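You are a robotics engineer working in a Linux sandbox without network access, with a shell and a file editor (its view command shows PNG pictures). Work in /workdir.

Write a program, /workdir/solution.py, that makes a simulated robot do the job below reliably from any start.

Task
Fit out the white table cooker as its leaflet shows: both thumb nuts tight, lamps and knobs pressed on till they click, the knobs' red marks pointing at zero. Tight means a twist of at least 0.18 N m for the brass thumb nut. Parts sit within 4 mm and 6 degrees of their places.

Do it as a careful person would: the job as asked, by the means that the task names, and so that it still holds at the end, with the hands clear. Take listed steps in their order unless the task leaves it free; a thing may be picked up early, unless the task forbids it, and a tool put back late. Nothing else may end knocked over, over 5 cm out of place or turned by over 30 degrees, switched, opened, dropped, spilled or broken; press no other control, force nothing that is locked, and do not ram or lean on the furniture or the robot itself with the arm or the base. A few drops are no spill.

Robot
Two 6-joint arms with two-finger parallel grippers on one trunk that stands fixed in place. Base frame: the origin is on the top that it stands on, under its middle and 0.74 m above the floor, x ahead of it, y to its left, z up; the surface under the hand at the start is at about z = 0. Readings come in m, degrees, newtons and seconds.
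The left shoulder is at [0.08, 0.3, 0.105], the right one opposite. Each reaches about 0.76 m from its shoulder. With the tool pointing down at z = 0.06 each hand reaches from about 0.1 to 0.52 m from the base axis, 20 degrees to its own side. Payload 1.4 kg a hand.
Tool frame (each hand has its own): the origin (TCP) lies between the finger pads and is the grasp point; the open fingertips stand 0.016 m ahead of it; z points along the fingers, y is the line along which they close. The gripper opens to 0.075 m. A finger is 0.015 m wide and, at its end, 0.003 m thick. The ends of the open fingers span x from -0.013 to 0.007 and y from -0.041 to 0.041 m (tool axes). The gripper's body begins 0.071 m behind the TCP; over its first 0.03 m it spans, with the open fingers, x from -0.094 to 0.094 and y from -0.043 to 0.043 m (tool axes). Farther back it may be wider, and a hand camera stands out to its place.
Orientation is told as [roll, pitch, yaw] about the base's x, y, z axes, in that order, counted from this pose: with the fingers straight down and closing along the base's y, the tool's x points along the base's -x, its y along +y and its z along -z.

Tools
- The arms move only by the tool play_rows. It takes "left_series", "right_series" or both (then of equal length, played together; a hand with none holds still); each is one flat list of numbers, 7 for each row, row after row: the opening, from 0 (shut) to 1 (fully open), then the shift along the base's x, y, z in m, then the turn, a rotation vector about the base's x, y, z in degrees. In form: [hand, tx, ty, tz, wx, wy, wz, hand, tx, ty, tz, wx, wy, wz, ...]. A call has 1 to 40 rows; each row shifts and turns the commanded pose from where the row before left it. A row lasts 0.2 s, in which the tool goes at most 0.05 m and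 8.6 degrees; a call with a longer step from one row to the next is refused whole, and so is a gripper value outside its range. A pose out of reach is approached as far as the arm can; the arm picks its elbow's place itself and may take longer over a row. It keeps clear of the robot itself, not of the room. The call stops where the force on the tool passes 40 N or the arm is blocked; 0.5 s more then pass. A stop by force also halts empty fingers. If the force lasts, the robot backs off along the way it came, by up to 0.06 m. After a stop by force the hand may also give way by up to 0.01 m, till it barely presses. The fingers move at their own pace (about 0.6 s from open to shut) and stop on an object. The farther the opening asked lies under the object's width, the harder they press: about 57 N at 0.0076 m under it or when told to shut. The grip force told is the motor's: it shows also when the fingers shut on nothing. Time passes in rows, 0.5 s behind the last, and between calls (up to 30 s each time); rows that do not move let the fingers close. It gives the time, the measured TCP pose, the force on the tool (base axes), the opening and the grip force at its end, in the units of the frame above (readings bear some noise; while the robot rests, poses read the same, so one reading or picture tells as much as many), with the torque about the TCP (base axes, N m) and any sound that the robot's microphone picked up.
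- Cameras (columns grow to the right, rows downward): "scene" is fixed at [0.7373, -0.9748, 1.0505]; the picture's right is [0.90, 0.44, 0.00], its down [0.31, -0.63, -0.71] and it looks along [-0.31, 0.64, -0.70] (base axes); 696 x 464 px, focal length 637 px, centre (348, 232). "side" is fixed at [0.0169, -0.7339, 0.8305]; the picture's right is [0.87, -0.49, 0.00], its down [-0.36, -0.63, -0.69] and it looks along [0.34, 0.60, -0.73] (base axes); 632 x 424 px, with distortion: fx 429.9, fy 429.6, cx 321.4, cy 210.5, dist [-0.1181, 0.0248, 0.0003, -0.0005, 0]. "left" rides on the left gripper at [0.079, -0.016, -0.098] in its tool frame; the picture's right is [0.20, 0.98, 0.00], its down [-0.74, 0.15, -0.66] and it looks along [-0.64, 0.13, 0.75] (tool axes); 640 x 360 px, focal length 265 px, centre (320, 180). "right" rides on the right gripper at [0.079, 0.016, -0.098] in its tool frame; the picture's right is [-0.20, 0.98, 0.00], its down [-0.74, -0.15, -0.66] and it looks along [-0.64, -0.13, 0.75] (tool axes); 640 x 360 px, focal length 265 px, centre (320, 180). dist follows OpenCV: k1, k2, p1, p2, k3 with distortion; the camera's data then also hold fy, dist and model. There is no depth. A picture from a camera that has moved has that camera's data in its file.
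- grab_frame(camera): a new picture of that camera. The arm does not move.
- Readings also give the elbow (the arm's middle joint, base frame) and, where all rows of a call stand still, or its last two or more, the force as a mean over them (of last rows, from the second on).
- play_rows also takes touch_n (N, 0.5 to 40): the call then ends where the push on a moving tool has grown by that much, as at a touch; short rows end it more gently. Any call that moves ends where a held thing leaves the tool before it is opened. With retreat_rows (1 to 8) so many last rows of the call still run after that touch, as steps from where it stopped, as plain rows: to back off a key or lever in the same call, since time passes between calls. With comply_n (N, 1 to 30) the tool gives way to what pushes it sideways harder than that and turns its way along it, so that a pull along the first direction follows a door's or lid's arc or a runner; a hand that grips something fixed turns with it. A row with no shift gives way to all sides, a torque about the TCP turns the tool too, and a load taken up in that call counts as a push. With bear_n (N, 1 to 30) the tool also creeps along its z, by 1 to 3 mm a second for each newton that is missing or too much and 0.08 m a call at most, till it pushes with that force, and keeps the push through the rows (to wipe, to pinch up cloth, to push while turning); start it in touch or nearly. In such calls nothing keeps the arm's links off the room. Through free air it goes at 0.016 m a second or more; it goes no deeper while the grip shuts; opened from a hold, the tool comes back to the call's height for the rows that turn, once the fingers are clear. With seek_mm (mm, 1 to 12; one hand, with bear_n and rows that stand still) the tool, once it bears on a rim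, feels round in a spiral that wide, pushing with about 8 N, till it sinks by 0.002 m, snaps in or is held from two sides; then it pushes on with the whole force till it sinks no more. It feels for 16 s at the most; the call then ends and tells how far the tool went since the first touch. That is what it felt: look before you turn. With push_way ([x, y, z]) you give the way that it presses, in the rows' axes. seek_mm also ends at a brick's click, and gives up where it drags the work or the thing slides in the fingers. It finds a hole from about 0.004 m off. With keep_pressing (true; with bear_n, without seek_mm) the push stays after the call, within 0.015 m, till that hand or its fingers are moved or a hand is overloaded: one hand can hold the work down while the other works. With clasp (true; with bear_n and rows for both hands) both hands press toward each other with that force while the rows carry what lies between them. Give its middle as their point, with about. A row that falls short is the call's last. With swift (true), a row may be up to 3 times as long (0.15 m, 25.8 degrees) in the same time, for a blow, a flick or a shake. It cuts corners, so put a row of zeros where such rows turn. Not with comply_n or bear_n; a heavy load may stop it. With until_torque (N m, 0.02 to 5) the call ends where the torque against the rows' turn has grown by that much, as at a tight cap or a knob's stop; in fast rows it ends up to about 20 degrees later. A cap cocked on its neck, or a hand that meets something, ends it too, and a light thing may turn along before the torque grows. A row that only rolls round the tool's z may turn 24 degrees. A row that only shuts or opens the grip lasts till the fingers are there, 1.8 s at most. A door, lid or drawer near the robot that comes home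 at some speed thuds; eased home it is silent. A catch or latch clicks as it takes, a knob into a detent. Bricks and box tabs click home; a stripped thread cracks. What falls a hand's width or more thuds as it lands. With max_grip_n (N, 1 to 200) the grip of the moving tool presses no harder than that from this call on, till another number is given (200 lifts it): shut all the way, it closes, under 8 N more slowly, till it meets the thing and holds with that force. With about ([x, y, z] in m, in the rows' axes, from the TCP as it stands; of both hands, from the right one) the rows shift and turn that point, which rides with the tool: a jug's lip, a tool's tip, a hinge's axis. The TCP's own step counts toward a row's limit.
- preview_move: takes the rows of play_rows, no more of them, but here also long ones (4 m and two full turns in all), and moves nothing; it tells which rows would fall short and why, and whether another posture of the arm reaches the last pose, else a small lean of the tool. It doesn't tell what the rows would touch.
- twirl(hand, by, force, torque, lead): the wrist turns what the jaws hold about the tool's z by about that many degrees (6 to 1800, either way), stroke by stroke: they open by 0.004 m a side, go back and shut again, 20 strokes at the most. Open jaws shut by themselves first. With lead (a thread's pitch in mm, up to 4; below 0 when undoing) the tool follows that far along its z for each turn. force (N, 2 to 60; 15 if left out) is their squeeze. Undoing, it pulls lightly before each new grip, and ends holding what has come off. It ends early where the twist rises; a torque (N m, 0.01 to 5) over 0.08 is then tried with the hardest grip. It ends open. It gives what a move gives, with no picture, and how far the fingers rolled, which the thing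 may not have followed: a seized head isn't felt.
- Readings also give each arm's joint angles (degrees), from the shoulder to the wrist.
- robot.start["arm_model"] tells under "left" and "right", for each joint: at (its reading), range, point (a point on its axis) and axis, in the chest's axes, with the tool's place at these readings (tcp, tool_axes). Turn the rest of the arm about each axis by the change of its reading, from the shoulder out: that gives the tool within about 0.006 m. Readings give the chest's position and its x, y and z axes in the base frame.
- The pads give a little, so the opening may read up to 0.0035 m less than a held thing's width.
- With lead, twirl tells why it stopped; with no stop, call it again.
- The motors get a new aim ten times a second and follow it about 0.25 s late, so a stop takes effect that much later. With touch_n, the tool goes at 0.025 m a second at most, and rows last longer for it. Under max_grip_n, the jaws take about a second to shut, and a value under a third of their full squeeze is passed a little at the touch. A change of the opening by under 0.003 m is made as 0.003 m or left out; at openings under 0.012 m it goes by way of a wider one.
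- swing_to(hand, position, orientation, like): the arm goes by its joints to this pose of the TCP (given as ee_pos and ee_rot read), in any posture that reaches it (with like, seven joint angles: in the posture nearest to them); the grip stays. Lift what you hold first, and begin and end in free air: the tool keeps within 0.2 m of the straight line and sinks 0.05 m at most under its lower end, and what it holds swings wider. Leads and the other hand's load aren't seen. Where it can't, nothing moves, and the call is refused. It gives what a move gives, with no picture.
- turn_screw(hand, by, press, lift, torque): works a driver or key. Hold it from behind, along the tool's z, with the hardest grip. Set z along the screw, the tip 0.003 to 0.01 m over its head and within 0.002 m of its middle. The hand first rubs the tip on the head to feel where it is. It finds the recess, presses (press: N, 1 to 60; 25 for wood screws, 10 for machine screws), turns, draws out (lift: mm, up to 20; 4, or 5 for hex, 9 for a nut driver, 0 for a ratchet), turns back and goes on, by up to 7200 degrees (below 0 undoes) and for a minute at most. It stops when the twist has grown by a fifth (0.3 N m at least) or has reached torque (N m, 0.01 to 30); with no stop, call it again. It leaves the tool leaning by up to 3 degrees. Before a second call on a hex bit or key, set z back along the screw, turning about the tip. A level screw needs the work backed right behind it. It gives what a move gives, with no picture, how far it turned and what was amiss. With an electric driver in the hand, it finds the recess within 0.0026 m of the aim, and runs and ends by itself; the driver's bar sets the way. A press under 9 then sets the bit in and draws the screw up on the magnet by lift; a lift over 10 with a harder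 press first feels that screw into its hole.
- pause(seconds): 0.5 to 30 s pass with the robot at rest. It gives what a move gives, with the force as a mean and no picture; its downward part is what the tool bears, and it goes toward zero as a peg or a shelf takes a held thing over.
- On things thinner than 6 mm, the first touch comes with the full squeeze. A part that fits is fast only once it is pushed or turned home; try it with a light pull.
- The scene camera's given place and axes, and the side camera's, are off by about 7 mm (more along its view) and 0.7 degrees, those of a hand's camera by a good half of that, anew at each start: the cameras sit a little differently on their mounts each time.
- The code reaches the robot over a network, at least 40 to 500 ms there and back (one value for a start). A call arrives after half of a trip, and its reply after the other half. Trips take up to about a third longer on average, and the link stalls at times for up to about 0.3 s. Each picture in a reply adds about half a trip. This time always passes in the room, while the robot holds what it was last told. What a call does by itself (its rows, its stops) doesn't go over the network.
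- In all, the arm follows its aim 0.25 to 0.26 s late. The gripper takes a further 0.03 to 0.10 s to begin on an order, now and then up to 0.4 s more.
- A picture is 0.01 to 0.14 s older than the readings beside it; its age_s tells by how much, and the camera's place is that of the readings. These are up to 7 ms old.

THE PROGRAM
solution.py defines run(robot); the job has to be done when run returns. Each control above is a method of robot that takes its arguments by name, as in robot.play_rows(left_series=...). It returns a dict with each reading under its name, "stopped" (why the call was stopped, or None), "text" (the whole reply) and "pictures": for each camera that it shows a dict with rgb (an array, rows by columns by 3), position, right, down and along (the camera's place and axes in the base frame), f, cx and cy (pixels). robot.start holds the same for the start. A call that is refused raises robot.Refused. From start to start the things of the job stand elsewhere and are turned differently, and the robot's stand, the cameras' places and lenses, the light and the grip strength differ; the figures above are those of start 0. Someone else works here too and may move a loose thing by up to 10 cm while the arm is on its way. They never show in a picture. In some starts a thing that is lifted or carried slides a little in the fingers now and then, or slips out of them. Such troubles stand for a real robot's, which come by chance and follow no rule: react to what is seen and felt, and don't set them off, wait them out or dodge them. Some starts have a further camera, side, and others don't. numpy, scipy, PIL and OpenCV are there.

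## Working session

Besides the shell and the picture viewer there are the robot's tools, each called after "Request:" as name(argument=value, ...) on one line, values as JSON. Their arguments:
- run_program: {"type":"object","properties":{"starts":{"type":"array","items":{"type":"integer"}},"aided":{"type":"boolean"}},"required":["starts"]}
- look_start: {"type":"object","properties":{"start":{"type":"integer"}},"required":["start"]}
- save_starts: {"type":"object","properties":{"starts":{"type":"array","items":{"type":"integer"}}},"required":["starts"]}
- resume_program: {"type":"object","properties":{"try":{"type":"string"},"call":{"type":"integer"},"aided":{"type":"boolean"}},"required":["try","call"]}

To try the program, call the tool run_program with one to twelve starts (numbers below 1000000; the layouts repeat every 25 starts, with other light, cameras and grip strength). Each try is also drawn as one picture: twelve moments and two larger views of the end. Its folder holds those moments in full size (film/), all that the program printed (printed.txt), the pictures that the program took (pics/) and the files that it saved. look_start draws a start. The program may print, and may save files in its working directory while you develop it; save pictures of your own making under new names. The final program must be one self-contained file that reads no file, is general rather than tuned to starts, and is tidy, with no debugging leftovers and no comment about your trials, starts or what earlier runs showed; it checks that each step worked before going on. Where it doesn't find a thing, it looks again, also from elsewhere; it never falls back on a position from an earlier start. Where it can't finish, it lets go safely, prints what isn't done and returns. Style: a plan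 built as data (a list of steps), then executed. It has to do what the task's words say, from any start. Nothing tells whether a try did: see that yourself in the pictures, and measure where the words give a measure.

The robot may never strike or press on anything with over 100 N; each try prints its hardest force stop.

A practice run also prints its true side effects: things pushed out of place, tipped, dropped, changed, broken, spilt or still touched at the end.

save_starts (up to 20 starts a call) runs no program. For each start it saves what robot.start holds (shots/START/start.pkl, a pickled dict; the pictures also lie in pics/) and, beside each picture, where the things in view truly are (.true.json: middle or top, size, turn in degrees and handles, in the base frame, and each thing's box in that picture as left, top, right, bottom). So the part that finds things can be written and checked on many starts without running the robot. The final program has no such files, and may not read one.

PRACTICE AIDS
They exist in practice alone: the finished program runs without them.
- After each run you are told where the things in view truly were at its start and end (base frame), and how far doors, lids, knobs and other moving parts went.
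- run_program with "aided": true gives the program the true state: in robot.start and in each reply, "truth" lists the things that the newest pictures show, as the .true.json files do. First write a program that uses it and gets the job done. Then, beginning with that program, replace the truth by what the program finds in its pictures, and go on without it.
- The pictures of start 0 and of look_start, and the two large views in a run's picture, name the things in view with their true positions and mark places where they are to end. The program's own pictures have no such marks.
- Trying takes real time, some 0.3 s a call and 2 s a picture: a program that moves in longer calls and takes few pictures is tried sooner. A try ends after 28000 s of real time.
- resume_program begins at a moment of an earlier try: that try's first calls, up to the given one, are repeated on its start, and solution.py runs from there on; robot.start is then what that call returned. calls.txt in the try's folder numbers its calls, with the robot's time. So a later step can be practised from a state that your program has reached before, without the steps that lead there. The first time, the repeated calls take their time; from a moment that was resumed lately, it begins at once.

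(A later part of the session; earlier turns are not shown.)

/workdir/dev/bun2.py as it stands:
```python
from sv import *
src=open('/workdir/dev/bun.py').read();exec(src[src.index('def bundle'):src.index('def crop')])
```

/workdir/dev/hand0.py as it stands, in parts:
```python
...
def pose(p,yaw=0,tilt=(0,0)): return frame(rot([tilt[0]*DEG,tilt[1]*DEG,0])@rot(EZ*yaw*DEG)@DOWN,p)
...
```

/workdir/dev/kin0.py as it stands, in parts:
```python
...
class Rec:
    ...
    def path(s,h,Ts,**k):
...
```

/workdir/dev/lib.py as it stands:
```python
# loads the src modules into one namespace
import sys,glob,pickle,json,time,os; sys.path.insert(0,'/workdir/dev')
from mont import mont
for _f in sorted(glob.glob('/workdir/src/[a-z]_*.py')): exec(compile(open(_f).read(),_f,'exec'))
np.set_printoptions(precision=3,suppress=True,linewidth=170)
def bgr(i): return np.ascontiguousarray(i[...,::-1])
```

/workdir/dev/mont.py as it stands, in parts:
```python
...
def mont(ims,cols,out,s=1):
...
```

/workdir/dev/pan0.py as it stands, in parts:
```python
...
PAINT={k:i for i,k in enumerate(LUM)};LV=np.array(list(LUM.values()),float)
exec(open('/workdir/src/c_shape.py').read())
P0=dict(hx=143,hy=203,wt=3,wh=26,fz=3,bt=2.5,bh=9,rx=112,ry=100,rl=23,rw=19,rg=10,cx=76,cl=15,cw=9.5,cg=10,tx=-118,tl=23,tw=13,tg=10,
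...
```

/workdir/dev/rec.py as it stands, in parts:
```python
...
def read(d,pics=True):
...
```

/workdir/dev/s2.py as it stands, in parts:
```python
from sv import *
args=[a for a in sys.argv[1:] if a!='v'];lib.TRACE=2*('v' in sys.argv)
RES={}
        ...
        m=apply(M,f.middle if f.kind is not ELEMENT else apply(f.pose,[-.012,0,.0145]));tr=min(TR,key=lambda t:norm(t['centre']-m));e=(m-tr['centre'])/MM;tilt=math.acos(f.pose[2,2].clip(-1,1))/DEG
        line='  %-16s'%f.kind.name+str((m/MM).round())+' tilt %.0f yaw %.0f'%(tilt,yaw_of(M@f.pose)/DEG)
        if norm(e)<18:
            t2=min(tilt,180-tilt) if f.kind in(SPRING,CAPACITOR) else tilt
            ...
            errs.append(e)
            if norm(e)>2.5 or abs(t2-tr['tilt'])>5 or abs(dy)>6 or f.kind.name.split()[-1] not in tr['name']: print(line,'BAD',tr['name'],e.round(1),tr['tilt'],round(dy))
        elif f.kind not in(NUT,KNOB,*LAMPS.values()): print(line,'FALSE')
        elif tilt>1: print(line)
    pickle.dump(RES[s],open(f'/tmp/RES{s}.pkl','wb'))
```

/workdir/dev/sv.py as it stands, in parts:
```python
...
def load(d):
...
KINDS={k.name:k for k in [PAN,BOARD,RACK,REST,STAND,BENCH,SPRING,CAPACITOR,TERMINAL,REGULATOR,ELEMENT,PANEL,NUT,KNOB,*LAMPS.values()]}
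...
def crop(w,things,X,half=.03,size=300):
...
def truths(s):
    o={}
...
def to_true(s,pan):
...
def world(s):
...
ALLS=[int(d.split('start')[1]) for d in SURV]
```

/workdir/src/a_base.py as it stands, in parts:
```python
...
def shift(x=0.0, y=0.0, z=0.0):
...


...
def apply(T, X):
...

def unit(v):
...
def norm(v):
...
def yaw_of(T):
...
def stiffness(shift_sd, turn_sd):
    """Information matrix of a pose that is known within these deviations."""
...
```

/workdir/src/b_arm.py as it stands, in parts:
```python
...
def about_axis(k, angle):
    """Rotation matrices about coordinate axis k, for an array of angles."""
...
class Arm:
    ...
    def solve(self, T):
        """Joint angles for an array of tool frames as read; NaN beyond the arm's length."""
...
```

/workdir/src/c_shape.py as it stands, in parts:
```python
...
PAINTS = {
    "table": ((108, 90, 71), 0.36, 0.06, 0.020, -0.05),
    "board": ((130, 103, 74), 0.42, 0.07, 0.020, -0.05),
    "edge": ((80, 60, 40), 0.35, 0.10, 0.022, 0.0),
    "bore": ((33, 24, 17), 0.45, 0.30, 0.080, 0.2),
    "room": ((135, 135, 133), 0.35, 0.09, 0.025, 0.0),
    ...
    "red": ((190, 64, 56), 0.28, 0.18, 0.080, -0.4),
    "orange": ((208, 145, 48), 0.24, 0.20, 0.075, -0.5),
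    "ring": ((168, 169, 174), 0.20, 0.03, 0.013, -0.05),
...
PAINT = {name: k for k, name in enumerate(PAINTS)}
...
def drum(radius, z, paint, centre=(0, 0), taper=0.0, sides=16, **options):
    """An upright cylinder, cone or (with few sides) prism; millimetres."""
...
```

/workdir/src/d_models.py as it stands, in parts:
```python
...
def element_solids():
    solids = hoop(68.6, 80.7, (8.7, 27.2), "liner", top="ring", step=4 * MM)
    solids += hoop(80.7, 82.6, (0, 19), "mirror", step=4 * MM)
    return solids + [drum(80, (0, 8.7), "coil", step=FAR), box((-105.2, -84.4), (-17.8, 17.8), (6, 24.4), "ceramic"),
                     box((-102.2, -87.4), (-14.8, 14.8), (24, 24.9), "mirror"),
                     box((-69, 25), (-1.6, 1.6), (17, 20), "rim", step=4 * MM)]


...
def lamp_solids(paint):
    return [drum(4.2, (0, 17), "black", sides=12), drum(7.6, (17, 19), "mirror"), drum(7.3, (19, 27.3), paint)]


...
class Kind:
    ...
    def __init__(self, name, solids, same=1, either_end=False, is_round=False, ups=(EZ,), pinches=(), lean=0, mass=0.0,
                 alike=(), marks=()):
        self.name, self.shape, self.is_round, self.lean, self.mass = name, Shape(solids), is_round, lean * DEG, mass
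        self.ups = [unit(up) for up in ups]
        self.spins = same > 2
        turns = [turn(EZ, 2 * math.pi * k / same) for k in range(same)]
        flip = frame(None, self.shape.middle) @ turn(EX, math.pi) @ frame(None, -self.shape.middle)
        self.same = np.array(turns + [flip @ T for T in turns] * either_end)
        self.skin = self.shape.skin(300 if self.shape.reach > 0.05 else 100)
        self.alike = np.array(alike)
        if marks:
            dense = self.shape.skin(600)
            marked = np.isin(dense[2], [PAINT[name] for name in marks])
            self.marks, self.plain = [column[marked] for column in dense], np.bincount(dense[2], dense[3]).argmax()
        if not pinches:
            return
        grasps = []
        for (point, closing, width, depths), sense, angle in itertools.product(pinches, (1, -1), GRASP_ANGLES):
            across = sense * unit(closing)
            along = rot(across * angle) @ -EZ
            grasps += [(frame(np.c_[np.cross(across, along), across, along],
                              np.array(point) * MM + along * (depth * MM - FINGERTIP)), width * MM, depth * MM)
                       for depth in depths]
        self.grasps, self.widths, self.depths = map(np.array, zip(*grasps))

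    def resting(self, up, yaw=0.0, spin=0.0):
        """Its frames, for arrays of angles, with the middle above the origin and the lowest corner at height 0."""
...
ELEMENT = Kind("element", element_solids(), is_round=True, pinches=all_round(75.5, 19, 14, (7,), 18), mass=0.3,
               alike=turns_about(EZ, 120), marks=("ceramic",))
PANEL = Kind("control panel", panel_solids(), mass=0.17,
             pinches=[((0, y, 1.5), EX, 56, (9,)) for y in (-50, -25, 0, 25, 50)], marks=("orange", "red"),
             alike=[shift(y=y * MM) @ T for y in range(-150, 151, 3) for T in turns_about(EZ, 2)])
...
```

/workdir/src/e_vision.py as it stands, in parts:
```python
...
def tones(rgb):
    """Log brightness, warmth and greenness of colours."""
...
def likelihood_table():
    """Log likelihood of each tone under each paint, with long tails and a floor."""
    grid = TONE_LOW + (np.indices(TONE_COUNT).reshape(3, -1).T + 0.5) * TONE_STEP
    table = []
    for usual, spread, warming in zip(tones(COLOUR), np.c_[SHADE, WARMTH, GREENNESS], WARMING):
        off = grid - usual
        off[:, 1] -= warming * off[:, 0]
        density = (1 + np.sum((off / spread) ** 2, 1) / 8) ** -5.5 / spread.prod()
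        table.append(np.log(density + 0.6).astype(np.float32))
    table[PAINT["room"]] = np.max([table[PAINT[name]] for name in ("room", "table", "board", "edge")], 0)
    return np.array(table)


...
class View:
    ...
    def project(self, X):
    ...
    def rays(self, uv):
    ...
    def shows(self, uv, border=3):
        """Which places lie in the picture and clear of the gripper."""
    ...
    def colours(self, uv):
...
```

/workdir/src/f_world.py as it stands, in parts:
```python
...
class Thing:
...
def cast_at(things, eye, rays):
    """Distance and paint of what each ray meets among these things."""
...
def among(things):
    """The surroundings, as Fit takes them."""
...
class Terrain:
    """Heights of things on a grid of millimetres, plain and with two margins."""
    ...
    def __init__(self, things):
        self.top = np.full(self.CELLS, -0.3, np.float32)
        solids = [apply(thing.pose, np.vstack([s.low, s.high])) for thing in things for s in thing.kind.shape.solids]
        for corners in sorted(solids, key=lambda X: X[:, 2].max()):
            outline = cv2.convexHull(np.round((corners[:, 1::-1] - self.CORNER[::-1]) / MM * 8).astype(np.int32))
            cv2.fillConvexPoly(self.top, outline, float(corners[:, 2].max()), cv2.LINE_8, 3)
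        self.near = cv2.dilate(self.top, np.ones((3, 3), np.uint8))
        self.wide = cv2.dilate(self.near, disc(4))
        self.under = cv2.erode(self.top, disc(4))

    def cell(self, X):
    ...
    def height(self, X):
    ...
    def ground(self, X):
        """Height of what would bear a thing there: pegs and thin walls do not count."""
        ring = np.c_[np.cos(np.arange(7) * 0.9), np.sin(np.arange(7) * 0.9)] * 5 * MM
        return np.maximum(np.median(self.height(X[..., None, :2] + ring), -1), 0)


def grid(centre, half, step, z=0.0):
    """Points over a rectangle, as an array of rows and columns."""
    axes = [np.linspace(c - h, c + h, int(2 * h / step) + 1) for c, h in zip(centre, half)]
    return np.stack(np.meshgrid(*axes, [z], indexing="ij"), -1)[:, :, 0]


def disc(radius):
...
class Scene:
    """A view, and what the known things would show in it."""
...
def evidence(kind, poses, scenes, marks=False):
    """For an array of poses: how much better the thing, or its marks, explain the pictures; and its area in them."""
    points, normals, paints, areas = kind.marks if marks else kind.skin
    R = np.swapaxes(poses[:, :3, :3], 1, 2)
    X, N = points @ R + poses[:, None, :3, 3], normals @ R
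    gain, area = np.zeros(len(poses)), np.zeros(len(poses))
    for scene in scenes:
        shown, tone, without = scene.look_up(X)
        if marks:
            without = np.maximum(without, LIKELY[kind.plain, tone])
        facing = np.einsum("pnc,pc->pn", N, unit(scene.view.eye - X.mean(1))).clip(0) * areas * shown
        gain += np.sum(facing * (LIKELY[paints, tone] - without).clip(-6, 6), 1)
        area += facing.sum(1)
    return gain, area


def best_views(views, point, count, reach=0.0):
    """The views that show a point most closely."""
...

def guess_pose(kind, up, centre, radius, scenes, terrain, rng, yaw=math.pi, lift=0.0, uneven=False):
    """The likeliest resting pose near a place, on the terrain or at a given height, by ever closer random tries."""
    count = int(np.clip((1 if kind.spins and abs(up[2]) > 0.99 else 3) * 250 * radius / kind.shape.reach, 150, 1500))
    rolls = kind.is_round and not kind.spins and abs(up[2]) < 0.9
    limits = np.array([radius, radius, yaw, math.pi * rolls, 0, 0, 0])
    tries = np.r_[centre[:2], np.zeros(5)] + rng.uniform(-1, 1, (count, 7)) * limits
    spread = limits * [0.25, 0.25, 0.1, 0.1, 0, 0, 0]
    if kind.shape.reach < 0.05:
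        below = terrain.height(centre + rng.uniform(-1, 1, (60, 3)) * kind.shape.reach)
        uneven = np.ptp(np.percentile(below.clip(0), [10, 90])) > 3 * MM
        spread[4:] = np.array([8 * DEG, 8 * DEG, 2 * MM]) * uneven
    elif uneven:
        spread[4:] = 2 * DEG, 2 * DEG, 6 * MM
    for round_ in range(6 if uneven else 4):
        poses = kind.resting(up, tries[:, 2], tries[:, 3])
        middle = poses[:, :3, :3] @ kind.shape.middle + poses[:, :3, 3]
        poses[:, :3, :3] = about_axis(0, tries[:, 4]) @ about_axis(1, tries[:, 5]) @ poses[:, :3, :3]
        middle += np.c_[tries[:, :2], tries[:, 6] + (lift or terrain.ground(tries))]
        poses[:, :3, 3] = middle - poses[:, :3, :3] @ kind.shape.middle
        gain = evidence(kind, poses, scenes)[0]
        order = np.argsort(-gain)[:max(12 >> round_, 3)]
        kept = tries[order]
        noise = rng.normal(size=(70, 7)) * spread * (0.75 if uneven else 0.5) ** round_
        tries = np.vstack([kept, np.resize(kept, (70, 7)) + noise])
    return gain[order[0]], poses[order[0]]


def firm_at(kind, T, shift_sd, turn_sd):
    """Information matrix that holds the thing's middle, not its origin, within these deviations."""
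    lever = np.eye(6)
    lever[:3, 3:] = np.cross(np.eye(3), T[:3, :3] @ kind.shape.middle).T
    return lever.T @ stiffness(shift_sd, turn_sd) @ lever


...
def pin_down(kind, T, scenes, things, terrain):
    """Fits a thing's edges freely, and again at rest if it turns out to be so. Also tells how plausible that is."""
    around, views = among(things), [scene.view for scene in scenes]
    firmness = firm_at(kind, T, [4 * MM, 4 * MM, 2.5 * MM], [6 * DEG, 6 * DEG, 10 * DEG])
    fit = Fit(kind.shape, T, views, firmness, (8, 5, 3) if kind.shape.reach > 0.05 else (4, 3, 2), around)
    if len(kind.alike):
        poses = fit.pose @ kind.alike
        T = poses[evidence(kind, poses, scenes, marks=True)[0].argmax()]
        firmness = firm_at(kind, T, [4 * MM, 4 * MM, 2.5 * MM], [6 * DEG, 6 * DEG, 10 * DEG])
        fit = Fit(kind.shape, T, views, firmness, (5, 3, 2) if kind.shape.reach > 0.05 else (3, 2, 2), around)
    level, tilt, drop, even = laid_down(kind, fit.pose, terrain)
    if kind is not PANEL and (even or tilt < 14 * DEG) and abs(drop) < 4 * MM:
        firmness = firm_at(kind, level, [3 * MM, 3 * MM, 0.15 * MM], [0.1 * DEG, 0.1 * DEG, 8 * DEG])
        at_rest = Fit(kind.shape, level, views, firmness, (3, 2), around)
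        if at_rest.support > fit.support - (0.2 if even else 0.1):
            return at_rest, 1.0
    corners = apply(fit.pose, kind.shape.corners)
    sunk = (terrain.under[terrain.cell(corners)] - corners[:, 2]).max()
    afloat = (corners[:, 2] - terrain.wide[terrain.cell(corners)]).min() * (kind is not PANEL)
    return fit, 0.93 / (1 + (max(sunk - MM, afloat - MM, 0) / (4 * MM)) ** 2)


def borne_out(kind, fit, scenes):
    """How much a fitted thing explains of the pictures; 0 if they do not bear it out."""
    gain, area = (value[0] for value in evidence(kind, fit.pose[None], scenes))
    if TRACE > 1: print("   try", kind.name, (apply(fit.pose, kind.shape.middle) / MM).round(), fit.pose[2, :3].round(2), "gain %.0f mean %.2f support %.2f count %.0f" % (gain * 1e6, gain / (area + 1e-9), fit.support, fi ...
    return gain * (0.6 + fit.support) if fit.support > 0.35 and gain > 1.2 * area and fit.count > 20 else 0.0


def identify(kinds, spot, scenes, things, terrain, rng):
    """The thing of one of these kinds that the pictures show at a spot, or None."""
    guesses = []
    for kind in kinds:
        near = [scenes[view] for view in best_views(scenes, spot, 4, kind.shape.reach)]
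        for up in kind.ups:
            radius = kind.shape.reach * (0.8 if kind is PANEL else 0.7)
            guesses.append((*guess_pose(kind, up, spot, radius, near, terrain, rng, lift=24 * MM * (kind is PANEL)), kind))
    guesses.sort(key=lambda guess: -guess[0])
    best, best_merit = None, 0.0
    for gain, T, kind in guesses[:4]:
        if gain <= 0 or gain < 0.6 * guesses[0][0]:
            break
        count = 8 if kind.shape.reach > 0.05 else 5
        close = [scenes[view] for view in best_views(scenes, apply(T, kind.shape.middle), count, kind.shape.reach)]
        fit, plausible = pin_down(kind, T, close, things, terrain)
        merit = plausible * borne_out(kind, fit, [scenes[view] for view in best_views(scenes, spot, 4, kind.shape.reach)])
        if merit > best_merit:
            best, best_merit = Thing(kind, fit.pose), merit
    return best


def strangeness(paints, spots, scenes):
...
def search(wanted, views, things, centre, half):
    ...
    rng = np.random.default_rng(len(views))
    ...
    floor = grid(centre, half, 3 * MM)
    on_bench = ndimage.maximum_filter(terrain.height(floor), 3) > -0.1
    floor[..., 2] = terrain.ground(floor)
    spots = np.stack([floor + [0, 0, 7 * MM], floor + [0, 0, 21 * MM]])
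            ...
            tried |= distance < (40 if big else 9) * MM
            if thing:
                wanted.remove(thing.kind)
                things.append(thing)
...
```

View /workdir/v/a.png

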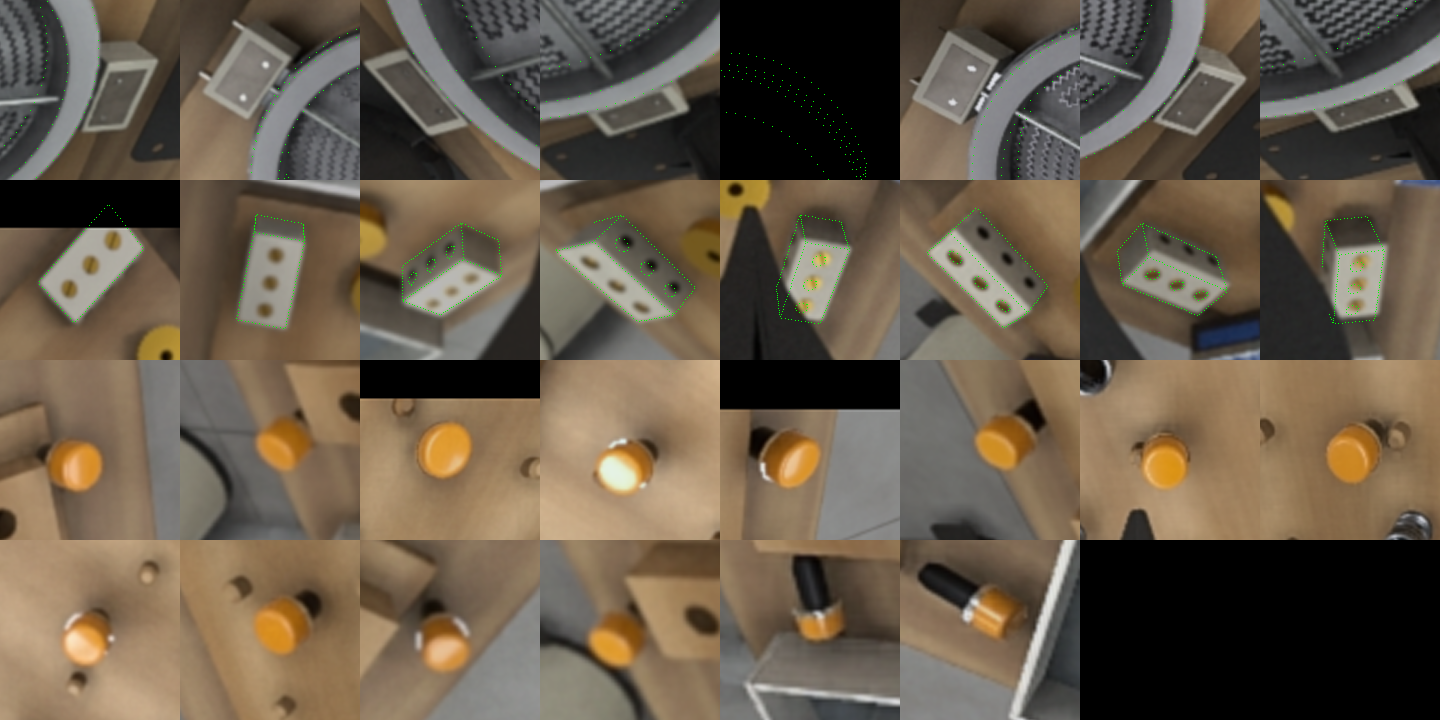

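```bash
cd /workdir; export OMP_NUM_THREADS=1; python3 - <<'E'
s=open('src/f_world.py').read()
s=s.replace('''            without = np.maximum(without, LIKELY[kind.plain, tone])
''','''            without = (without if kind is ELEMENT else LIKELY[kind.plain, tone]) - 2
''')
open('src/f_world.py','w').write(s)
s=open('src/d_models.py').read()
s=s.replace('''[drum(4.2, (0, 17), "black", sides=12), drum(7.6, (17, 19), "mirror"), drum(7.3, (19, 27.3), paint)]''','''[drum(3.3, (0, 4), "black", taper=-1.4, sides=12), drum(4.7, (4, 17), "black", sides=12),
            drum(7.6, (17, 19), "mirror"), drum(7.3, (19, 27.3), paint)]''')
s=s.replace('''(24, 24.9), "mirror")''','''(24, 24.9), "lid")''')
open('src/d_models.py','w').write(s)
s=open('src/c_shape.py').read()
s=s.replace('''    "case":''','''    "lid": ((110, 104, 96), 0.34, 0.07, 0.015, -0.12),
    "case":''').replace('"orange": ((208, 145, 48), 0.24, 0.20, 0.075, -0.5)','"orange": ((205, 130, 35), 0.26, 0.25, 0.1, -0.5)')
open('src/c_shape.py','w').write(s)
E
cat > dev/s2.sh <<'E'
export OMP_NUM_THREADS=1; cd /workdir
(python3 dev/s2.py 51 56 57 58 60 61 > /tmp/o1 2>&1 &  python3 dev/s2.py 62 64 65 67 69 73 > /tmp/o2 2>&1; wait); cat /tmp/o1 /tmp/o2
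E
cat > dev/st3.py <<'E'
from sv import *
S={}
for s in ALLS:
    th,views=world(s);th+=[Thing(KINDS[n],p) for n,p in pickle.load(open(f'/tmp/RES{s}.pkl','rb'))]
    for v in views:
        uv=np.stack(np.meshgrid(np.arange(0,640,1.5),np.arange(0,360,1.5)),-1);d,p=cast_at(th,v.eye,v.rays(uv).reshape(-1,3));p=p.reshape(uv.shape[:2]);d=d.reshape(p.shape)
        ok=v.shows(uv)&(d<.27)&(p==np.roll(p,1,0))&(p==np.roll(p,1,1))&(p==np.roll(p,-1,0))&(p==np.roll(p,-1,1));c=v.colours(uv)
        for k in np.unique(p[ok]):
            x=c[ok&(p==k)];S.setdefault(k,[]).append(x[np.random.permutation(len(x))[:100]])
for name,k in PAINT.items():
    if k not in S: continue
    c=np.vstack(S[k]);t=tones(c);m=np.median(t,0);sd=lambda x:np.percentile(np.abs(x-np.median(x)),75)/1.15
    w=np.ones(len(t))
    for _ in range(8):
        a=np.polyfit(t[:,0]-m[0],t[:,1],1,w=w);r=t[:,1]-np.polyval(a,t[:,0]-m[0]);w=1/np.sqrt(1+(r/sd(r))**2)
    col=np.exp(np.linalg.solve([[1/3,1/3,1/3],[1,0,-1],[-.5,1,-.5]],[m[0],a[1],m[2]]))-12
    print(f'"{name}": (({col[0]:.0f}, {col[1]:.0f}, {col[2]:.0f}), {sd(t[:,0]):.2f}, {sd(r):.3f}, {sd(t[:,2]):.3f}, {a[0]:.2f}),',len(c),PAINTS[name])
E
sh dev/s2.sh; python3 dev/st3.py
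```

```text
51 17.6s missing ['orange lamp', 'capacitor']
  support spring  [ 401. -418.    7.] tilt 90 yaw 90 BAD support spring [ 2.8 -0.9  0.2] 90 0
56 19.7s missing ['orange lamp']
57 21.6s missing ['orange lamp']
  support spring  [ 417. -229.   10.] tilt 0 yaw 97 BAD support spring [-7.2 -0.9  2.9] 90 0
58 17.8s missing ['orange lamp']
  element         [ 230. -343.   22.] tilt 0 yaw -11 BAD cooker element [ 0.9  1.8 -0.9] 0 -11
  terminal block  [ 93. 260. 163.] tilt 86 yaw 21 FALSE
  support spring  [ 147. -356.   15.] tilt 90 yaw -180 FALSE
60 22.9s missing ['red lamp']
61 22.3s missing ['orange lamp']
  terminal block  [482. 235.  18.] tilt 168 yaw 144 BAD porcelain terminal block [-1.7  0.1  1.8] 17 0
62 18.5s missing ['support spring', 'orange lamp']
  knob            [390. 443.  12.] tilt 18 yaw 71
  capacitor       [291. 448.   7.] tilt 90 yaw 176 BAD suppressor capacitor [-0.7 -2.8 -0.7] 90 0
  red lamp        [ 431. -224.    5.] tilt 141 yaw 65 BAD support spring [ 1.1  4.1 -2.1] 90 0
64 23.3s missing ['energy regulator', 'red lamp']
  orange lamp     [ 440. -230.    7.] tilt 79 yaw -90
65 19.3s missing []
67 23.7s missing ['energy regulator', 'orange lamp']
69 18.9s missing []
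  knob            [373. 445.  14.] tilt 18 yaw 19
  support spring  [ 393. -221.    7.] tilt 90 yaw 101 BAD support spring [2.5 0.6 0.2] 90 0
73 20.4s missing ['orange lamp']
  energy regulator[451. 403.  31.] tilt 0 yaw -0 BAD energy regulator [ 2.5  0.9 -0.8] 0 0
  support spring  [ 357. -394.   19.] tilt 5 yaw 17 BAD support spring [ 0.6 -0.   1.4] 0 0
"table": ((103, 86, 69), 0.28, 0.043, 0.015, 0.00), 31527 ((108, 90, 71), 0.36, 0.06, 0.02, -0.05)
"board": ((136, 112, 84), 0.21, 0.056, 0.013, -0.07), 21774 ((130, 103, 74), 0.42, 0.07, 0.02, -0.05)
"edge": ((83, 62, 40), 0.21, 0.075, 0.013, -0.05), 7822 ((80, 60, 40), 0.35, 0.1, 0.022, 0.0)
"bore": ((28, 20, 12), 0.40, 0.257, 0.056, 0.26), 9225 ((33, 24, 17), 0.45, 0.3, 0.08, 0.2)
"finger": ((42, 41, 40), 0.42, 0.066, 0.014, -0.03), 7548 ((52, 52, 51), 0.35, 0.05, 0.018, 0.0)
"rim": ((185, 186, 184), 0.22, 0.020, 0.007, 0.05), 26260 ((190, 190, 185), 0.22, 0.04, 0.015, -0.06)
"wall": ((93, 92, 87), 0.20, 0.093, 0.007, -0.17), 21738 ((104, 102, 96), 0.28, 0.08, 0.015, -0.1)
"floor": ((108, 116, 122), 0.14, 0.010, 0.006, -0.02), 21398 ((110, 118, 124), 0.2, 0.025, 0.013, -0.03)
"black": ((28, 29, 30), 0.27, 0.035, 0.017, 0.01), 13790 ((28, 28, 28), 0.38, 0.09, 0.028, 0.0)
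"steel": ((70, 77, 81), 0.13, 0.075, 0.008, -0.03), 16306 ((77, 84, 88), 0.25, 0.07, 0.015, 0.1)
"shine": ((120, 124, 126), 0.25, 0.067, 0.008, 0.09), 15060 ((135, 137, 137), 0.33, 0.07, 0.015, 0.0)
"mirror": ((92, 75, 55), 0.24, 0.132, 0.021, 0.03), 15869 ((106, 94, 80), 0.33, 0.22, 0.028, -0.2)
"plate": ((124, 131, 134), 0.19, 0.021, 0.008, 0.03), 4392 ((125, 130, 133), 0.33, 0.07, 0.018, 0.0)
"spring": ((65, 63, 62), 0.37, 0.116, 0.012, -0.13), 7153 ((70, 68, 68), 0.42, 0.12, 0.02, -0.1)
"yellow": ((161, 134, 41), 0.30, 0.159, 0.076, -0.21), 3675 ((160, 134, 39), 0.36, 0.2, 0.085, -0.32)
"brass": ((135, 106, 36), 0.38, 0.108, 0.037, -0.35), 5455 ((128, 99, 33), 0.4, 0.24, 0.075, -0.55)
"white": ((169, 168, 162), 0.20, 0.033, 0.010, -0.21), 6509 ((160, 158, 152), 0.33, 0.06, 0.015, -0.15)
"ceramic": ((115, 110, 100), 0.36, 0.059, 0.010, -0.12), 5728 ((135, 130, 119), 0.34, 0.06, 0.015, -0.12)
"lid": ((114, 108, 101), 0.20, 0.020, 0.009, -0.12), 5346 ((110, 104, 96), 0.34, 0.07, 0.015, -0.12)
"case": ((36, 30, 25), 0.19, 0.094, 0.019, -0.05), 3789 ((32, 28, 24), 0.3, 0.14, 0.03, 0.0)
"blue": ((79, 101, 143), 0.26, 0.121, 0.018, 0.63), 4216 ((68, 90, 142), 0.36, 0.22, 0.035, 0.4)
"red": ((184, 64, 57), 0.18, 0.130, 0.078, -0.77), 7552 ((190, 64, 56), 0.28, 0.18, 0.08, -0.4)
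"orange": ((210, 151, 53), 0.10, 0.108, 0.056, -0.93), 4329 ((205, 130, 35), 0.26, 0.25, 0.1, -0.5)
"ring": ((158, 160, 164), 0.12, 0.007, 0.006, -0.03), 18203 ((168, 169, 174), 0.2, 0.03, 0.013, -0.05)
"coil": ((107, 107, 112), 0.23, 0.009, 0.008, -0.01), 15253 ((105, 106, 110), 0.33, 0.03, 0.015, 0.0)
"liner": ((66, 65, 66), 0.23, 0.057, 0.010, -0.00), 18502 ((75, 74, 75), 0.33, 0.08, 0.016, 0.0)
"panel": ((64, 65, 67), 0.27, 0.030, 0.011, -0.01), 14141 ((68, 68, 71), 0.32, 0.04, 0.016, 0.0)
```

```bash
cd /workdir; export OMP_NUM_THREADS=1; cat > /tmp/a.py <<'E'
import sys;sys.path.insert(0,'/workdir/dev')
from bun2 import *
LP=pickle.load(open('/tmp/LP.pkl','rb'));ims=[]
for paint in('orange','red'):
    C=[]
    for s in ALLS:
        if (s,paint) in((64,'orange'),(67,'orange'),(60,'red'),(64,'red'),(69,'red')): continue
        th,views=world(s);X=LP[s,paint];ter=Terrain(th);V=best_views(views,X,6);k=LAMPS[paint]
        f=max((Fit(k.shape,shift(X[0]+a,X[1]+b,ter.ground(X)),V,stiffness([.004,.004,.0003],.001),(5,4,3,2),among(th)) for a in(-.003,.003) for b in(-.003,.003)),key=lambda f:f.support)
        P,N,p,A=k.skin;cs=[]
        for v in V:
            x=apply(f.pose,P);ok=(p==PAINT[paint])&(np.sum(N*unit(v.eye-x),1)>.4)&v.shows(v.project(x));cs.append(v.colours(v.project(x[ok])))
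        c=np.vstack(cs);C.append(c);g,a=evidence(k,f.pose[None],[Scene(v,th) for v in V]);print(s,paint,round(f.support,2),np.median(c,0),np.median(tones(c),0),g/a)
    c=np.vstack(C);t=tones(c);m=np.median(t,0);sd=lambda x:np.percentile(np.abs(x-np.median(x)),75)/1.15
    a=np.polyfit(t[:,0]-m[0],t[:,1],1);print(np.median(c,0),sd(t[:,0]),sd(t[:,1]),sd(t[:,2]),a,np.corrcoef(t.T))
E
python3 /tmp/a.py
```

```text
51 orange 0.27 [139.652 107.141  69.925] [4.762 0.559 0.034] [-2.078]
56 orange 0.79 [184.228 127.291  37.397] [4.696 1.289 0.249] [1.169]
57 orange 0.67 [218.197 153.21   50.592] [4.902 1.298 0.277] [1.159]
58 orange 0.89 [196.695 137.504  42.689] [4.771 1.312 0.254] [1.603]
60 orange 0.7 [205.272 139.5    40.921] [4.812 1.293 0.247] [1.718]
61 orange 0.67 [197.814 135.208  43.302] [4.766 1.243 0.217] [0.533]
62 orange 0.73 [212.143 141.798  46.   ] [4.841 1.326 0.262] [0.745]
65 orange 0.74 [198.    141.6    51.492] [4.861 1.147 0.207] [1.258]
69 orange 0.76 [203.5   136.658  37.917] [4.763 1.412 0.29 ] [1.711]
73 orange 0.71 [194.274 139.859  52.546] [4.839 1.174 0.226] [1.096]
[192.752 132.984  46.617] 0.3302006 0.35326275 0.124966994 [-0.756  1.127] [[ 1.    -0.563 -0.375]
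 [-0.563  1.     0.947]
 [-0.375  0.947  1.   ]]
51 red 0.76 [173.13   52.847  44.752] [ 4.496  1.09  -0.377] [1.237]
56 red 0.81 [169.919  53.89   45.27 ] [ 4.475  1.185 -0.39 ] [1.448]
57 red 0.68 [187.09   60.427  51.584] [ 4.576  1.076 -0.365] [1.635]
58 red 0.82 [164.068  54.612  47.262] [ 4.472  1.156 -0.393] [1.589]
61 red 0.81 [183.85   58.508  49.986] [ 4.56   1.144 -0.398] [1.517]
62 red 0.77 [172.857  54.538  46.   ] [ 4.498  1.104 -0.374] [1.275]
65 red 0.76 [184.     60.539  52.542] [ 4.56   1.066 -0.353] [1.42]
67 red 0.71 [173.25   51.164  44.752] [ 4.483  1.205 -0.402] [1.589]
73 red 0.69 [184.545  60.394  46.15 ] [ 4.531  1.079 -0.379] [1.126]
[177.038  56.145  47.419] 0.31643754 0.22136492 0.11394553 [-0.694  1.057] [[ 1.    -0.824  0.063]
 [-0.824  1.    -0.534]
 [ 0.063 -0.534  1.   ]]
```

```bash
cd /workdir; export OMP_NUM_THREADS=1; python3 - <<'E'
import re
s=open('src/e_vision.py').read()
s=s.replace('''        off[:, 1] -= warming * off[:, 0]
''','''        off[:, 2] -= off[:, 1] * usual[2] * usual[1] / (usual[1] ** 2 + 0.1)
        off[:, 1] -= warming * off[:, 0]
''')
open('src/e_vision.py','w').write(s)
s=open('src/c_shape.py').read()
new={'yellow':'((160, 134, 40), 0.36, 0.20, 0.045, -0.25)','brass':'((132, 103, 35), 0.40, 0.20, 0.04, -0.4)','red':'((180, 59, 51), 0.28, 0.16, 0.06, -0.55)',
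'orange':'((203, 141, 46), 0.24, 0.20, 0.035, -0.7)','mirror':'((102, 87, 68), 0.36, 0.20, 0.025, -0.1)','black':'((29, 28, 27), 0.38, 0.12, 0.025, 0.05)','ceramic':'((122, 117, 107), 0.36, 0.06, 0.015, -0.12)',
'lid':'((114, 108, 101), 0.28, 0.04, 0.015, -0.12)','table':'((105, 88, 70), 0.34, 0.06, 0.020, -0.02)','board':'((133, 108, 80), 0.36, 0.07, 0.020, -0.05)','case':'((34, 29, 24), 0.28, 0.13, 0.025, 0.0)','blue':'((74, 96, 142), 0.34, 0.18, 0.028, 0.5)'}
for k,v in new.items(): s=re.sub(r'    "%s": \(\(.*\),\n'%k,'    "%s": %s,\n'%(k,v),s)
open('src/c_shape.py','w').write(s)
s=open('src/f_world.py').read()
s=s.replace('''    on_bench = ndimage.maximum_filter(terrain.height(floor), 3) > -0.1
''','''    on_bench = np.abs(ndimage.maximum_filter(terrain.height(floor), 3)) < 0.08
''')
s=s.replace("gain > 1.2 * area","gain > 0.8 * area")
s=s.replace('''            best, best_merit = Thing(kind, fit.pose), merit
''','''            best, best_merit = Thing(kind, fit.pose), merit
            best.support = fit.support
            if TRACE: best.mean = np.divide(*evidence(kind, fit.pose[None], close))[0]
''')
open('src/f_world.py','w').write(s)
s=open('dev/s2.py').read()
s=s.replace("lib.TRACE=2*('v' in sys.argv)","lib.TRACE=1+('v' in sys.argv)").replace("yaw_of(M@f.pose)/DEG)\n","yaw_of(M@f.pose)/DEG)+' sup %.2f mean %.1f'%(f.support,f.mean)\n")
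s=s.replace("elif tilt>1: print(line)","elif tilt>1 or f.support<.55: print(line)").replace("if norm(e)>2.5 or","if f.support<.5 or norm(e)>2.5 or")
open('dev/s2.py','w').write(s)
E
sh dev/s2.sh
```

```text
51 16.1s missing ['support spring', 'orange lamp', 'capacitor']
56 21.5s missing []
  energy regulator[487. 450.  27.] tilt 15 yaw -23 sup 0.65 mean 3.4 BAD energy regulator [ 0.5  3.3 -1. ] 15 0
57 24.2s missing []
  support spring  [ 395. -223.    7.] tilt 90 yaw 97 sup 0.43 mean 3.9 BAD support spring [0.4 0.7 0.2] 90 0
  support spring  [ 424. -229.    6.] tilt 35 yaw 38 sup 0.56 mean 3.9 BAD support spring [-0.3 -0.7 -1. ] 90 0
  support spring  [ 210. -467.    7.] tilt 90 yaw -66 sup 0.41 mean 2.9 BAD support spring [0.2 0.2 0.3] 90 0
58 22.4s missing ['support spring']
  terminal block  [502. 235.   9.] tilt 180 yaw -151 sup 0.36 mean 2.6 BAD porcelain terminal block [ 2.3 -2.1 -1.5] 90 0
60 26.8s missing ['red lamp']
61 20.8s missing ['support spring', 'orange lamp']
62 17.5s missing []
  knob            [389. 442.  12.] tilt 20 yaw 89 sup 0.45 mean 5.0
  support spring  [ 431. -227.    7.] tilt 90 yaw 109 sup 0.38 mean 3.4 BAD support spring [0.5 1.1 0.3] 90 0
  energy regulator[489. 320.  26.] tilt 18 yaw 162 sup 0.53 mean 2.0 BAD energy regulator [ 2.1  0.6 -3.1] 17 0
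64 26.6s missing ['red lamp']
  orange lamp     [ 440. -231.    7.] tilt 79 yaw -94 sup 0.75 mean 2.4
65 19.1s missing []
67 26.6s missing ['energy regulator', 'orange lamp']
  knob            [390. 444.   9.] tilt 15 yaw -72 sup 0.46 mean 5.2
69 18.1s missing []
  support spring  [ 392. -221.    7.] tilt 90 yaw 103 sup 0.37 mean 3.1 BAD support spring [2.  0.6 0.2] 90 0
  capacitor       [258. 445.  11.] tilt 0 yaw -27 sup 0.46 mean 3.5 BAD suppressor capacitor [ 1.  1. -5.] 24 0
  knob            [373. 445.  14.] tilt 19 yaw 19 sup 0.86 mean 5.3
73 19.8s missing ['orange lamp']
  energy regulator[451. 403.  31.] tilt 0 yaw -0 sup 0.65 mean 4.7 BAD energy regulator [ 2.5  1.  -0.8] 0 0
```

```bash
cd /workdir; export OMP_NUM_THREADS=1; cat > dev/s3.py <<'E'
# crops of given places: args start:name-substring (missing things from truth) or start:orange/red
from sv import *
ims=[];LP=pickle.load(open('/tmp/LP.pkl','rb'))
for a in sys.argv[1:]:
    s,n,*idx=a.split(':');s=int(s);th,views=world(s);M=to_true(s,th[0].pose);F=[Thing(KINDS[k],p) for k,p in pickle.load(open(f'/tmp/RES{s}.pkl','rb'))]
    if n in('orange','red'): X=LP[s,n]
    elif idx: X=apply(inv(M),np.array([float(v) for v in idx])*MM)
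    else: X=max((apply(inv(M),t['centre']) for t in truths(s) if n in t['name']),key=lambda X:min(norm(X-f.middle) for f in F))
    V=best_views(views,X,4);print(a,(X/MM).round(),len(best_views(views,X,14)),[round(norm(v.eye-X),2) for v in V])
    row=[crop(v,[f for f in F if norm(f.middle-X)<.02],X,.03,180) for v in V];ims+=row+[np.zeros((180,180,3),np.uint8)]*(4-len(row))
mont(ims,8,'v/a.png',1)
E
python3 dev/s3.py 51:spring 51:orange 51:capac 58:spring 58:terminal 61:spring 61:orange 67:regul 73:orange 57:s:424:-229:7 69:capac 62:k:389:442:12
```

```text
51:spring [ 426. -300.   18.] 5 [0.2, 0.23, 0.25, 0.28]
51:orange [ 478. -211.   32.] 6 [0.22, 0.29, 0.31, 0.33]
51:capac [277. 512.   8.] 3 [0.24, 0.25, 0.3]
58:spring [ 482. -361.   18.] 5 [0.2, 0.26, 0.27, 0.32]
58:terminal [496. 247.  11.] 3 [0.27, 0.3, 0.36]
61:spring [ 357. -438.   18.] 3 [0.2, 0.28, 0.28]
61:orange [ 395. -364.   24.] 6 [0.2, 0.21, 0.23, 0.25]
67:regul [475. 396.  30.] 4 [0.23, 0.26, 0.29, 0.35]
73:orange [ 490. -264.   16.] 4 [0.24, 0.32, 0.33, 0.37]
57:s:424:-229:7 [ 417. -215.    7.] 4 [0.3, 0.31, 0.31, 0.32]
69:capac [303. 458.  16.] 6 [0.23, 0.28, 0.28, 0.3]
62:k:389:442:12 [382. 451.  12.] 6 [0.21, 0.22, 0.26, 0.3]
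```

View /workdir/v/a.png

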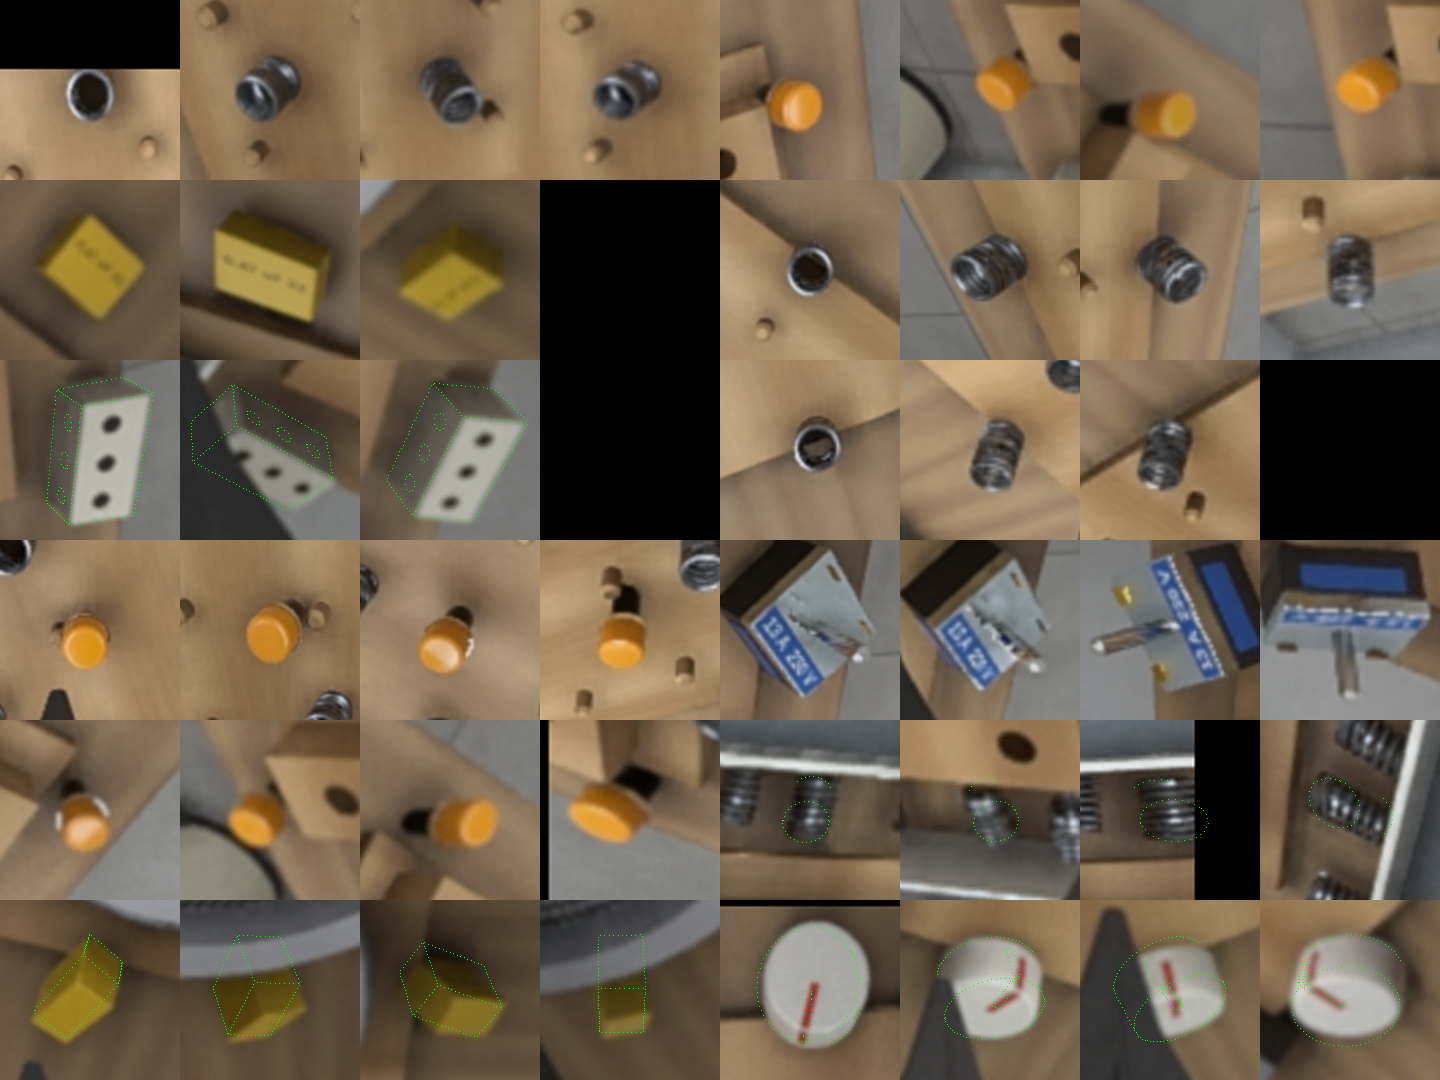

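```bash
cd /workdir; export OMP_NUM_THREADS=1; python3 - <<'E'
s=open('src/f_world.py').read()
s=s.replace('''        self.under = cv2.erode(self.top, disc(4))
''','''        self.under = cv2.erode(self.top, np.ones((9, 9), np.uint8))
        self.firm = np.maximum(cv2.dilate(self.under, np.ones((9, 9), np.uint8)), 0)
''')
a=s.index("        ring = np.c_[np.cos(np.arange(7)");b=s.index("def grid(")
s=s[:a]+'''        return self.firm[self.cell(X)]

    def float_of(self, kind, poses):
        """How far a thing would drop from each of these poses."""
        X = kind.feet @ np.swapaxes(poses[:, :3, :3], 1, 2) + poses[:, None, :3, 3]
        return (X[..., 2] - self.ground(X)).min(1)


'''+s[b:]
a=s.index("def guess_pose");b=s.index("def firm_at")
s=s[:a]+'''def guess_pose(kind, up, centre, radius, scenes, terrain, rng, yaw=math.pi, lift=0.0, uneven=False):
    """The likeliest resting pose near a place, on the terrain or at a given height, by ever closer random tries."""
    count = int(np.clip((1 if kind.spins and abs(up[2]) > 0.99 else 3) * 250 * radius / kind.shape.reach, 150, 1500))
    rolls = kind.is_round and not kind.spins and abs(up[2]) < 0.9
    limits = np.array([radius, radius, yaw, math.pi * rolls, 0, 0, 0])
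    tries = np.r_[centre[:2], np.zeros(5)] + rng.uniform(-1, 1, (count, 7)) * limits
    spread = limits * [0.25, 0.25, 0.1, 0.1, 0, 0, 0]
    if uneven and lift:
        spread[4:] = 2 * DEG, 2 * DEG, 6 * MM
    elif uneven:
        spread[4:6] = 8 * DEG
        tries[:, 4:6] = rng.normal(0, 14 * DEG, (count, 2))
    for round_ in range(7 if uneven else 4):
        poses = kind.resting(up, tries[:, 2], tries[:, 3])
        middle = poses[:, :3, :3] @ kind.shape.middle + poses[:, :3, 3]
        poses[:, :3, :3] = about_axis(0, tries[:, 4]) @ about_axis(1, tries[:, 5]) @ poses[:, :3, :3]
        middle += np.c_[tries[:, :2], tries[:, 6] + (lift or terrain.ground(tries))]
        poses[:, :3, 3] = middle - poses[:, :3, :3] @ kind.shape.middle
        if uneven and not lift:
            poses[:, 2, 3] -= terrain.float_of(kind, poses) + 0.5 * MM
        gain = evidence(kind, poses, scenes)[0]
        order = np.argsort(-gain)[:max(12 >> round_, 3)]
        kept = tries[order]
        noise = rng.normal(size=(70, 7)) * spread * (0.75 if uneven else 0.5) ** round_
        tries = np.vstack([kept, np.resize(kept, (70, 7)) + noise])
    return gain[order[0]], poses[order[0]]


'''+s[b:]
s=s.replace('''        for up in kind.ups:
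            radius = kind.shape.reach * (0.8 if kind is PANEL else 0.7)
            guesses.append((*guess_pose(kind, up, spot, radius, near, terrain, rng, lift=24 * MM * (kind is PANEL)), kind))
''','''        reach = kind.shape.reach
        step = reach < 0.05 and np.ptp(terrain.ground(grid(spot[:2], (reach, reach), reach / 4))) > 3 * MM
        for up, uneven in itertools.product(kind.ups, {False, step}):
            lift = 24 * MM * (kind is PANEL)
            guesses.append((*guess_pose(kind, up, spot, 0.75 * reach, near, terrain, rng, math.pi, lift, uneven), kind))
''').replace("guesses[:4]","guesses[:6]")
s=s.replace('''    sunk = (terrain.under[terrain.cell(corners)] - corners[:, 2]).max()
    afloat = (corners[:, 2] - terrain.wide[terrain.cell(corners)]).min() * (kind is not PANEL)
    return fit, 0.93 / (1 + (max(sunk - MM, afloat - MM, 0) / (4 * MM)) ** 2)
''','''    sunk = (terrain.under[terrain.cell(corners)] - corners[:, 2]).max()
    afloat = (corners[:, 2] - terrain.wide[terrain.cell(corners)]).min() * (kind is not PANEL)
    return fit, (0.8 if even else 0.95) / (1 + (max(sunk - MM, afloat - MM, 0) / (4 * MM)) ** 2)
''')
s=s.replace('''            if thing:
                wanted''','''            if TRACE > 1: print("peak", (spots[peak] / MM).round(), round(strength[peak], 1), thing and thing.kind.name)
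            if thing:
                wanted''')
open('src/f_world.py','w').write(s)
s=open('src/d_models.py').read()
s=s.replace('''        self.alike = np.array(alike)
''','''        self.feet = self.shape.points[::len(self.shape.points) // 120 + 1]
        self.alike = np.array(alike)
''')
open('src/d_models.py','w').write(s)
E
sh dev/s2.sh;  python3 dev/s2.py 51 v | grep peak
```

```text
51 19.2s missing ['support spring', 'orange lamp', 'capacitor']
56 28.1s missing []
  support spring  [ 440. -466.    7.] tilt 90 yaw 123 sup 0.46 mean 2.9 BAD support spring [2.  0.8 0.3] 90 0
57 27.1s missing []
  support spring  [ 397. -224.    7.] tilt 90 yaw 101 sup 0.43 mean 3.7 BAD support spring [1.5 0.5 0.1] 90 0
  support spring  [ 210. -467.    7.] tilt 90 yaw -65 sup 0.41 mean 2.9 BAD support spring [0.5 0.3 0.3] 90 0
58 21.9s missing ['support spring']
  element         [ 230. -343.   22.] tilt 0 yaw -11 sup 0.66 mean 4.7 BAD cooker element [ 0.6  1.9 -0.9] 0 -11
  terminal block  [ 148. -343.   26.] tilt 137 yaw 131 sup 0.37 mean 1.4 FALSE
60 25.2s missing []
  red lamp        [ 400. -282.   31.] tilt 72 yaw -89 sup 0.52 mean 0.7
61 28.0s missing ['support spring', 'orange lamp']
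  terminal block  [484. 235.  16.] tilt 167 yaw -30 sup 0.72 mean 2.5 BAD porcelain terminal block [-0.4 -0.1  0.1] 17 0
62 22.5s missing []
  knob            [390. 443.  12.] tilt 20 yaw 71 sup 0.71 mean 5.3
  support spring  [ 430. -227.    7.] tilt 90 yaw 86 sup 0.39 mean 3.2 BAD support spring [-0.2  1.2  0.3] 90 0
64 31.4s missing ['red lamp']
  orange lamp     [ 440. -230.    7.] tilt 79 yaw -105 sup 0.80 mean 2.4
65 21.4s missing []
  element         [ 231. -343.   22.] tilt 0 yaw -11 sup 0.59 mean 4.7 BAD cooker element [ 1.7  1.7 -1. ] 0 -11
67 33.7s missing ['energy regulator', 'orange lamp']
  knob            [390. 444.  12.] tilt 20 yaw -50 sup 0.77 mean 5.4
69 18.2s missing []
  support spring  [ 393. -221.    7.] tilt 90 yaw 100 sup 0.37 mean 2.8 BAD support spring [2.6 0.5 0.2] 90 0
  knob            [373. 445.  14.] tilt 20 yaw 20 sup 0.87 mean 5.3
73 27.1s missing ['orange lamp']
  energy regulator[452. 403.  31.] tilt 0 yaw -0 sup 0.65 mean 4.7 BAD energy regulator [ 2.5  0.9 -0.8] 0 0
peak [265. 333.  29.] 3.6 element
peak [ 220. -244.   29.] 3.6 element
peak [150. 173.  21.] 3.5 control panel
peak [391. 399.  15.] 3.5 knob
peak [373. 477.  29.] 3.5 knob
peak [442. 408.  29.] 3.5 energy regulator
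peak [451. 468.  29.] 3.5 energy regulator
peak [ 487. -346.    7.] 3.4 support spring
peak [412. 303.  15.] 3.3 thumb nut
peak [451. 303.  15.] 3.3 terminal block
peak [ 355. -292.   15.] 3.3 support spring
peak [ 352. -202.   15.] 3.3 support spring
peak [ 346. -259.   29.] 3.2 red lamp
peak [361. 354.  15.] 3.2 thumb nut
peak [ 304. -499.   21.] 3.2 None
peak [ 313. -502.   21.] 3.2 None
peak [ 394. -415.    7.] 3.2 support spring
peak [ 349. -349.   15.] 3.1 support spring
peak [ 418. -505.   21.] 3.1 None
peak [ 367. -505.   21.] 3.1 None
peak [ 376. -505.   21.] 3.1 None
peak [ 355. -505.   21.] 3.1 None
peak [ 373. -496.   21.] 3.1 None
peak [ 385. -505.   21.] 3.0 None
peak [ 382. -496.   21.] 3.0 None
peak [ 448. -505.    7.] 3.0 None
peak [ 322. -505.    7.] 3.0 None
peak [ 394. -505.   21.] 3.0 None
```

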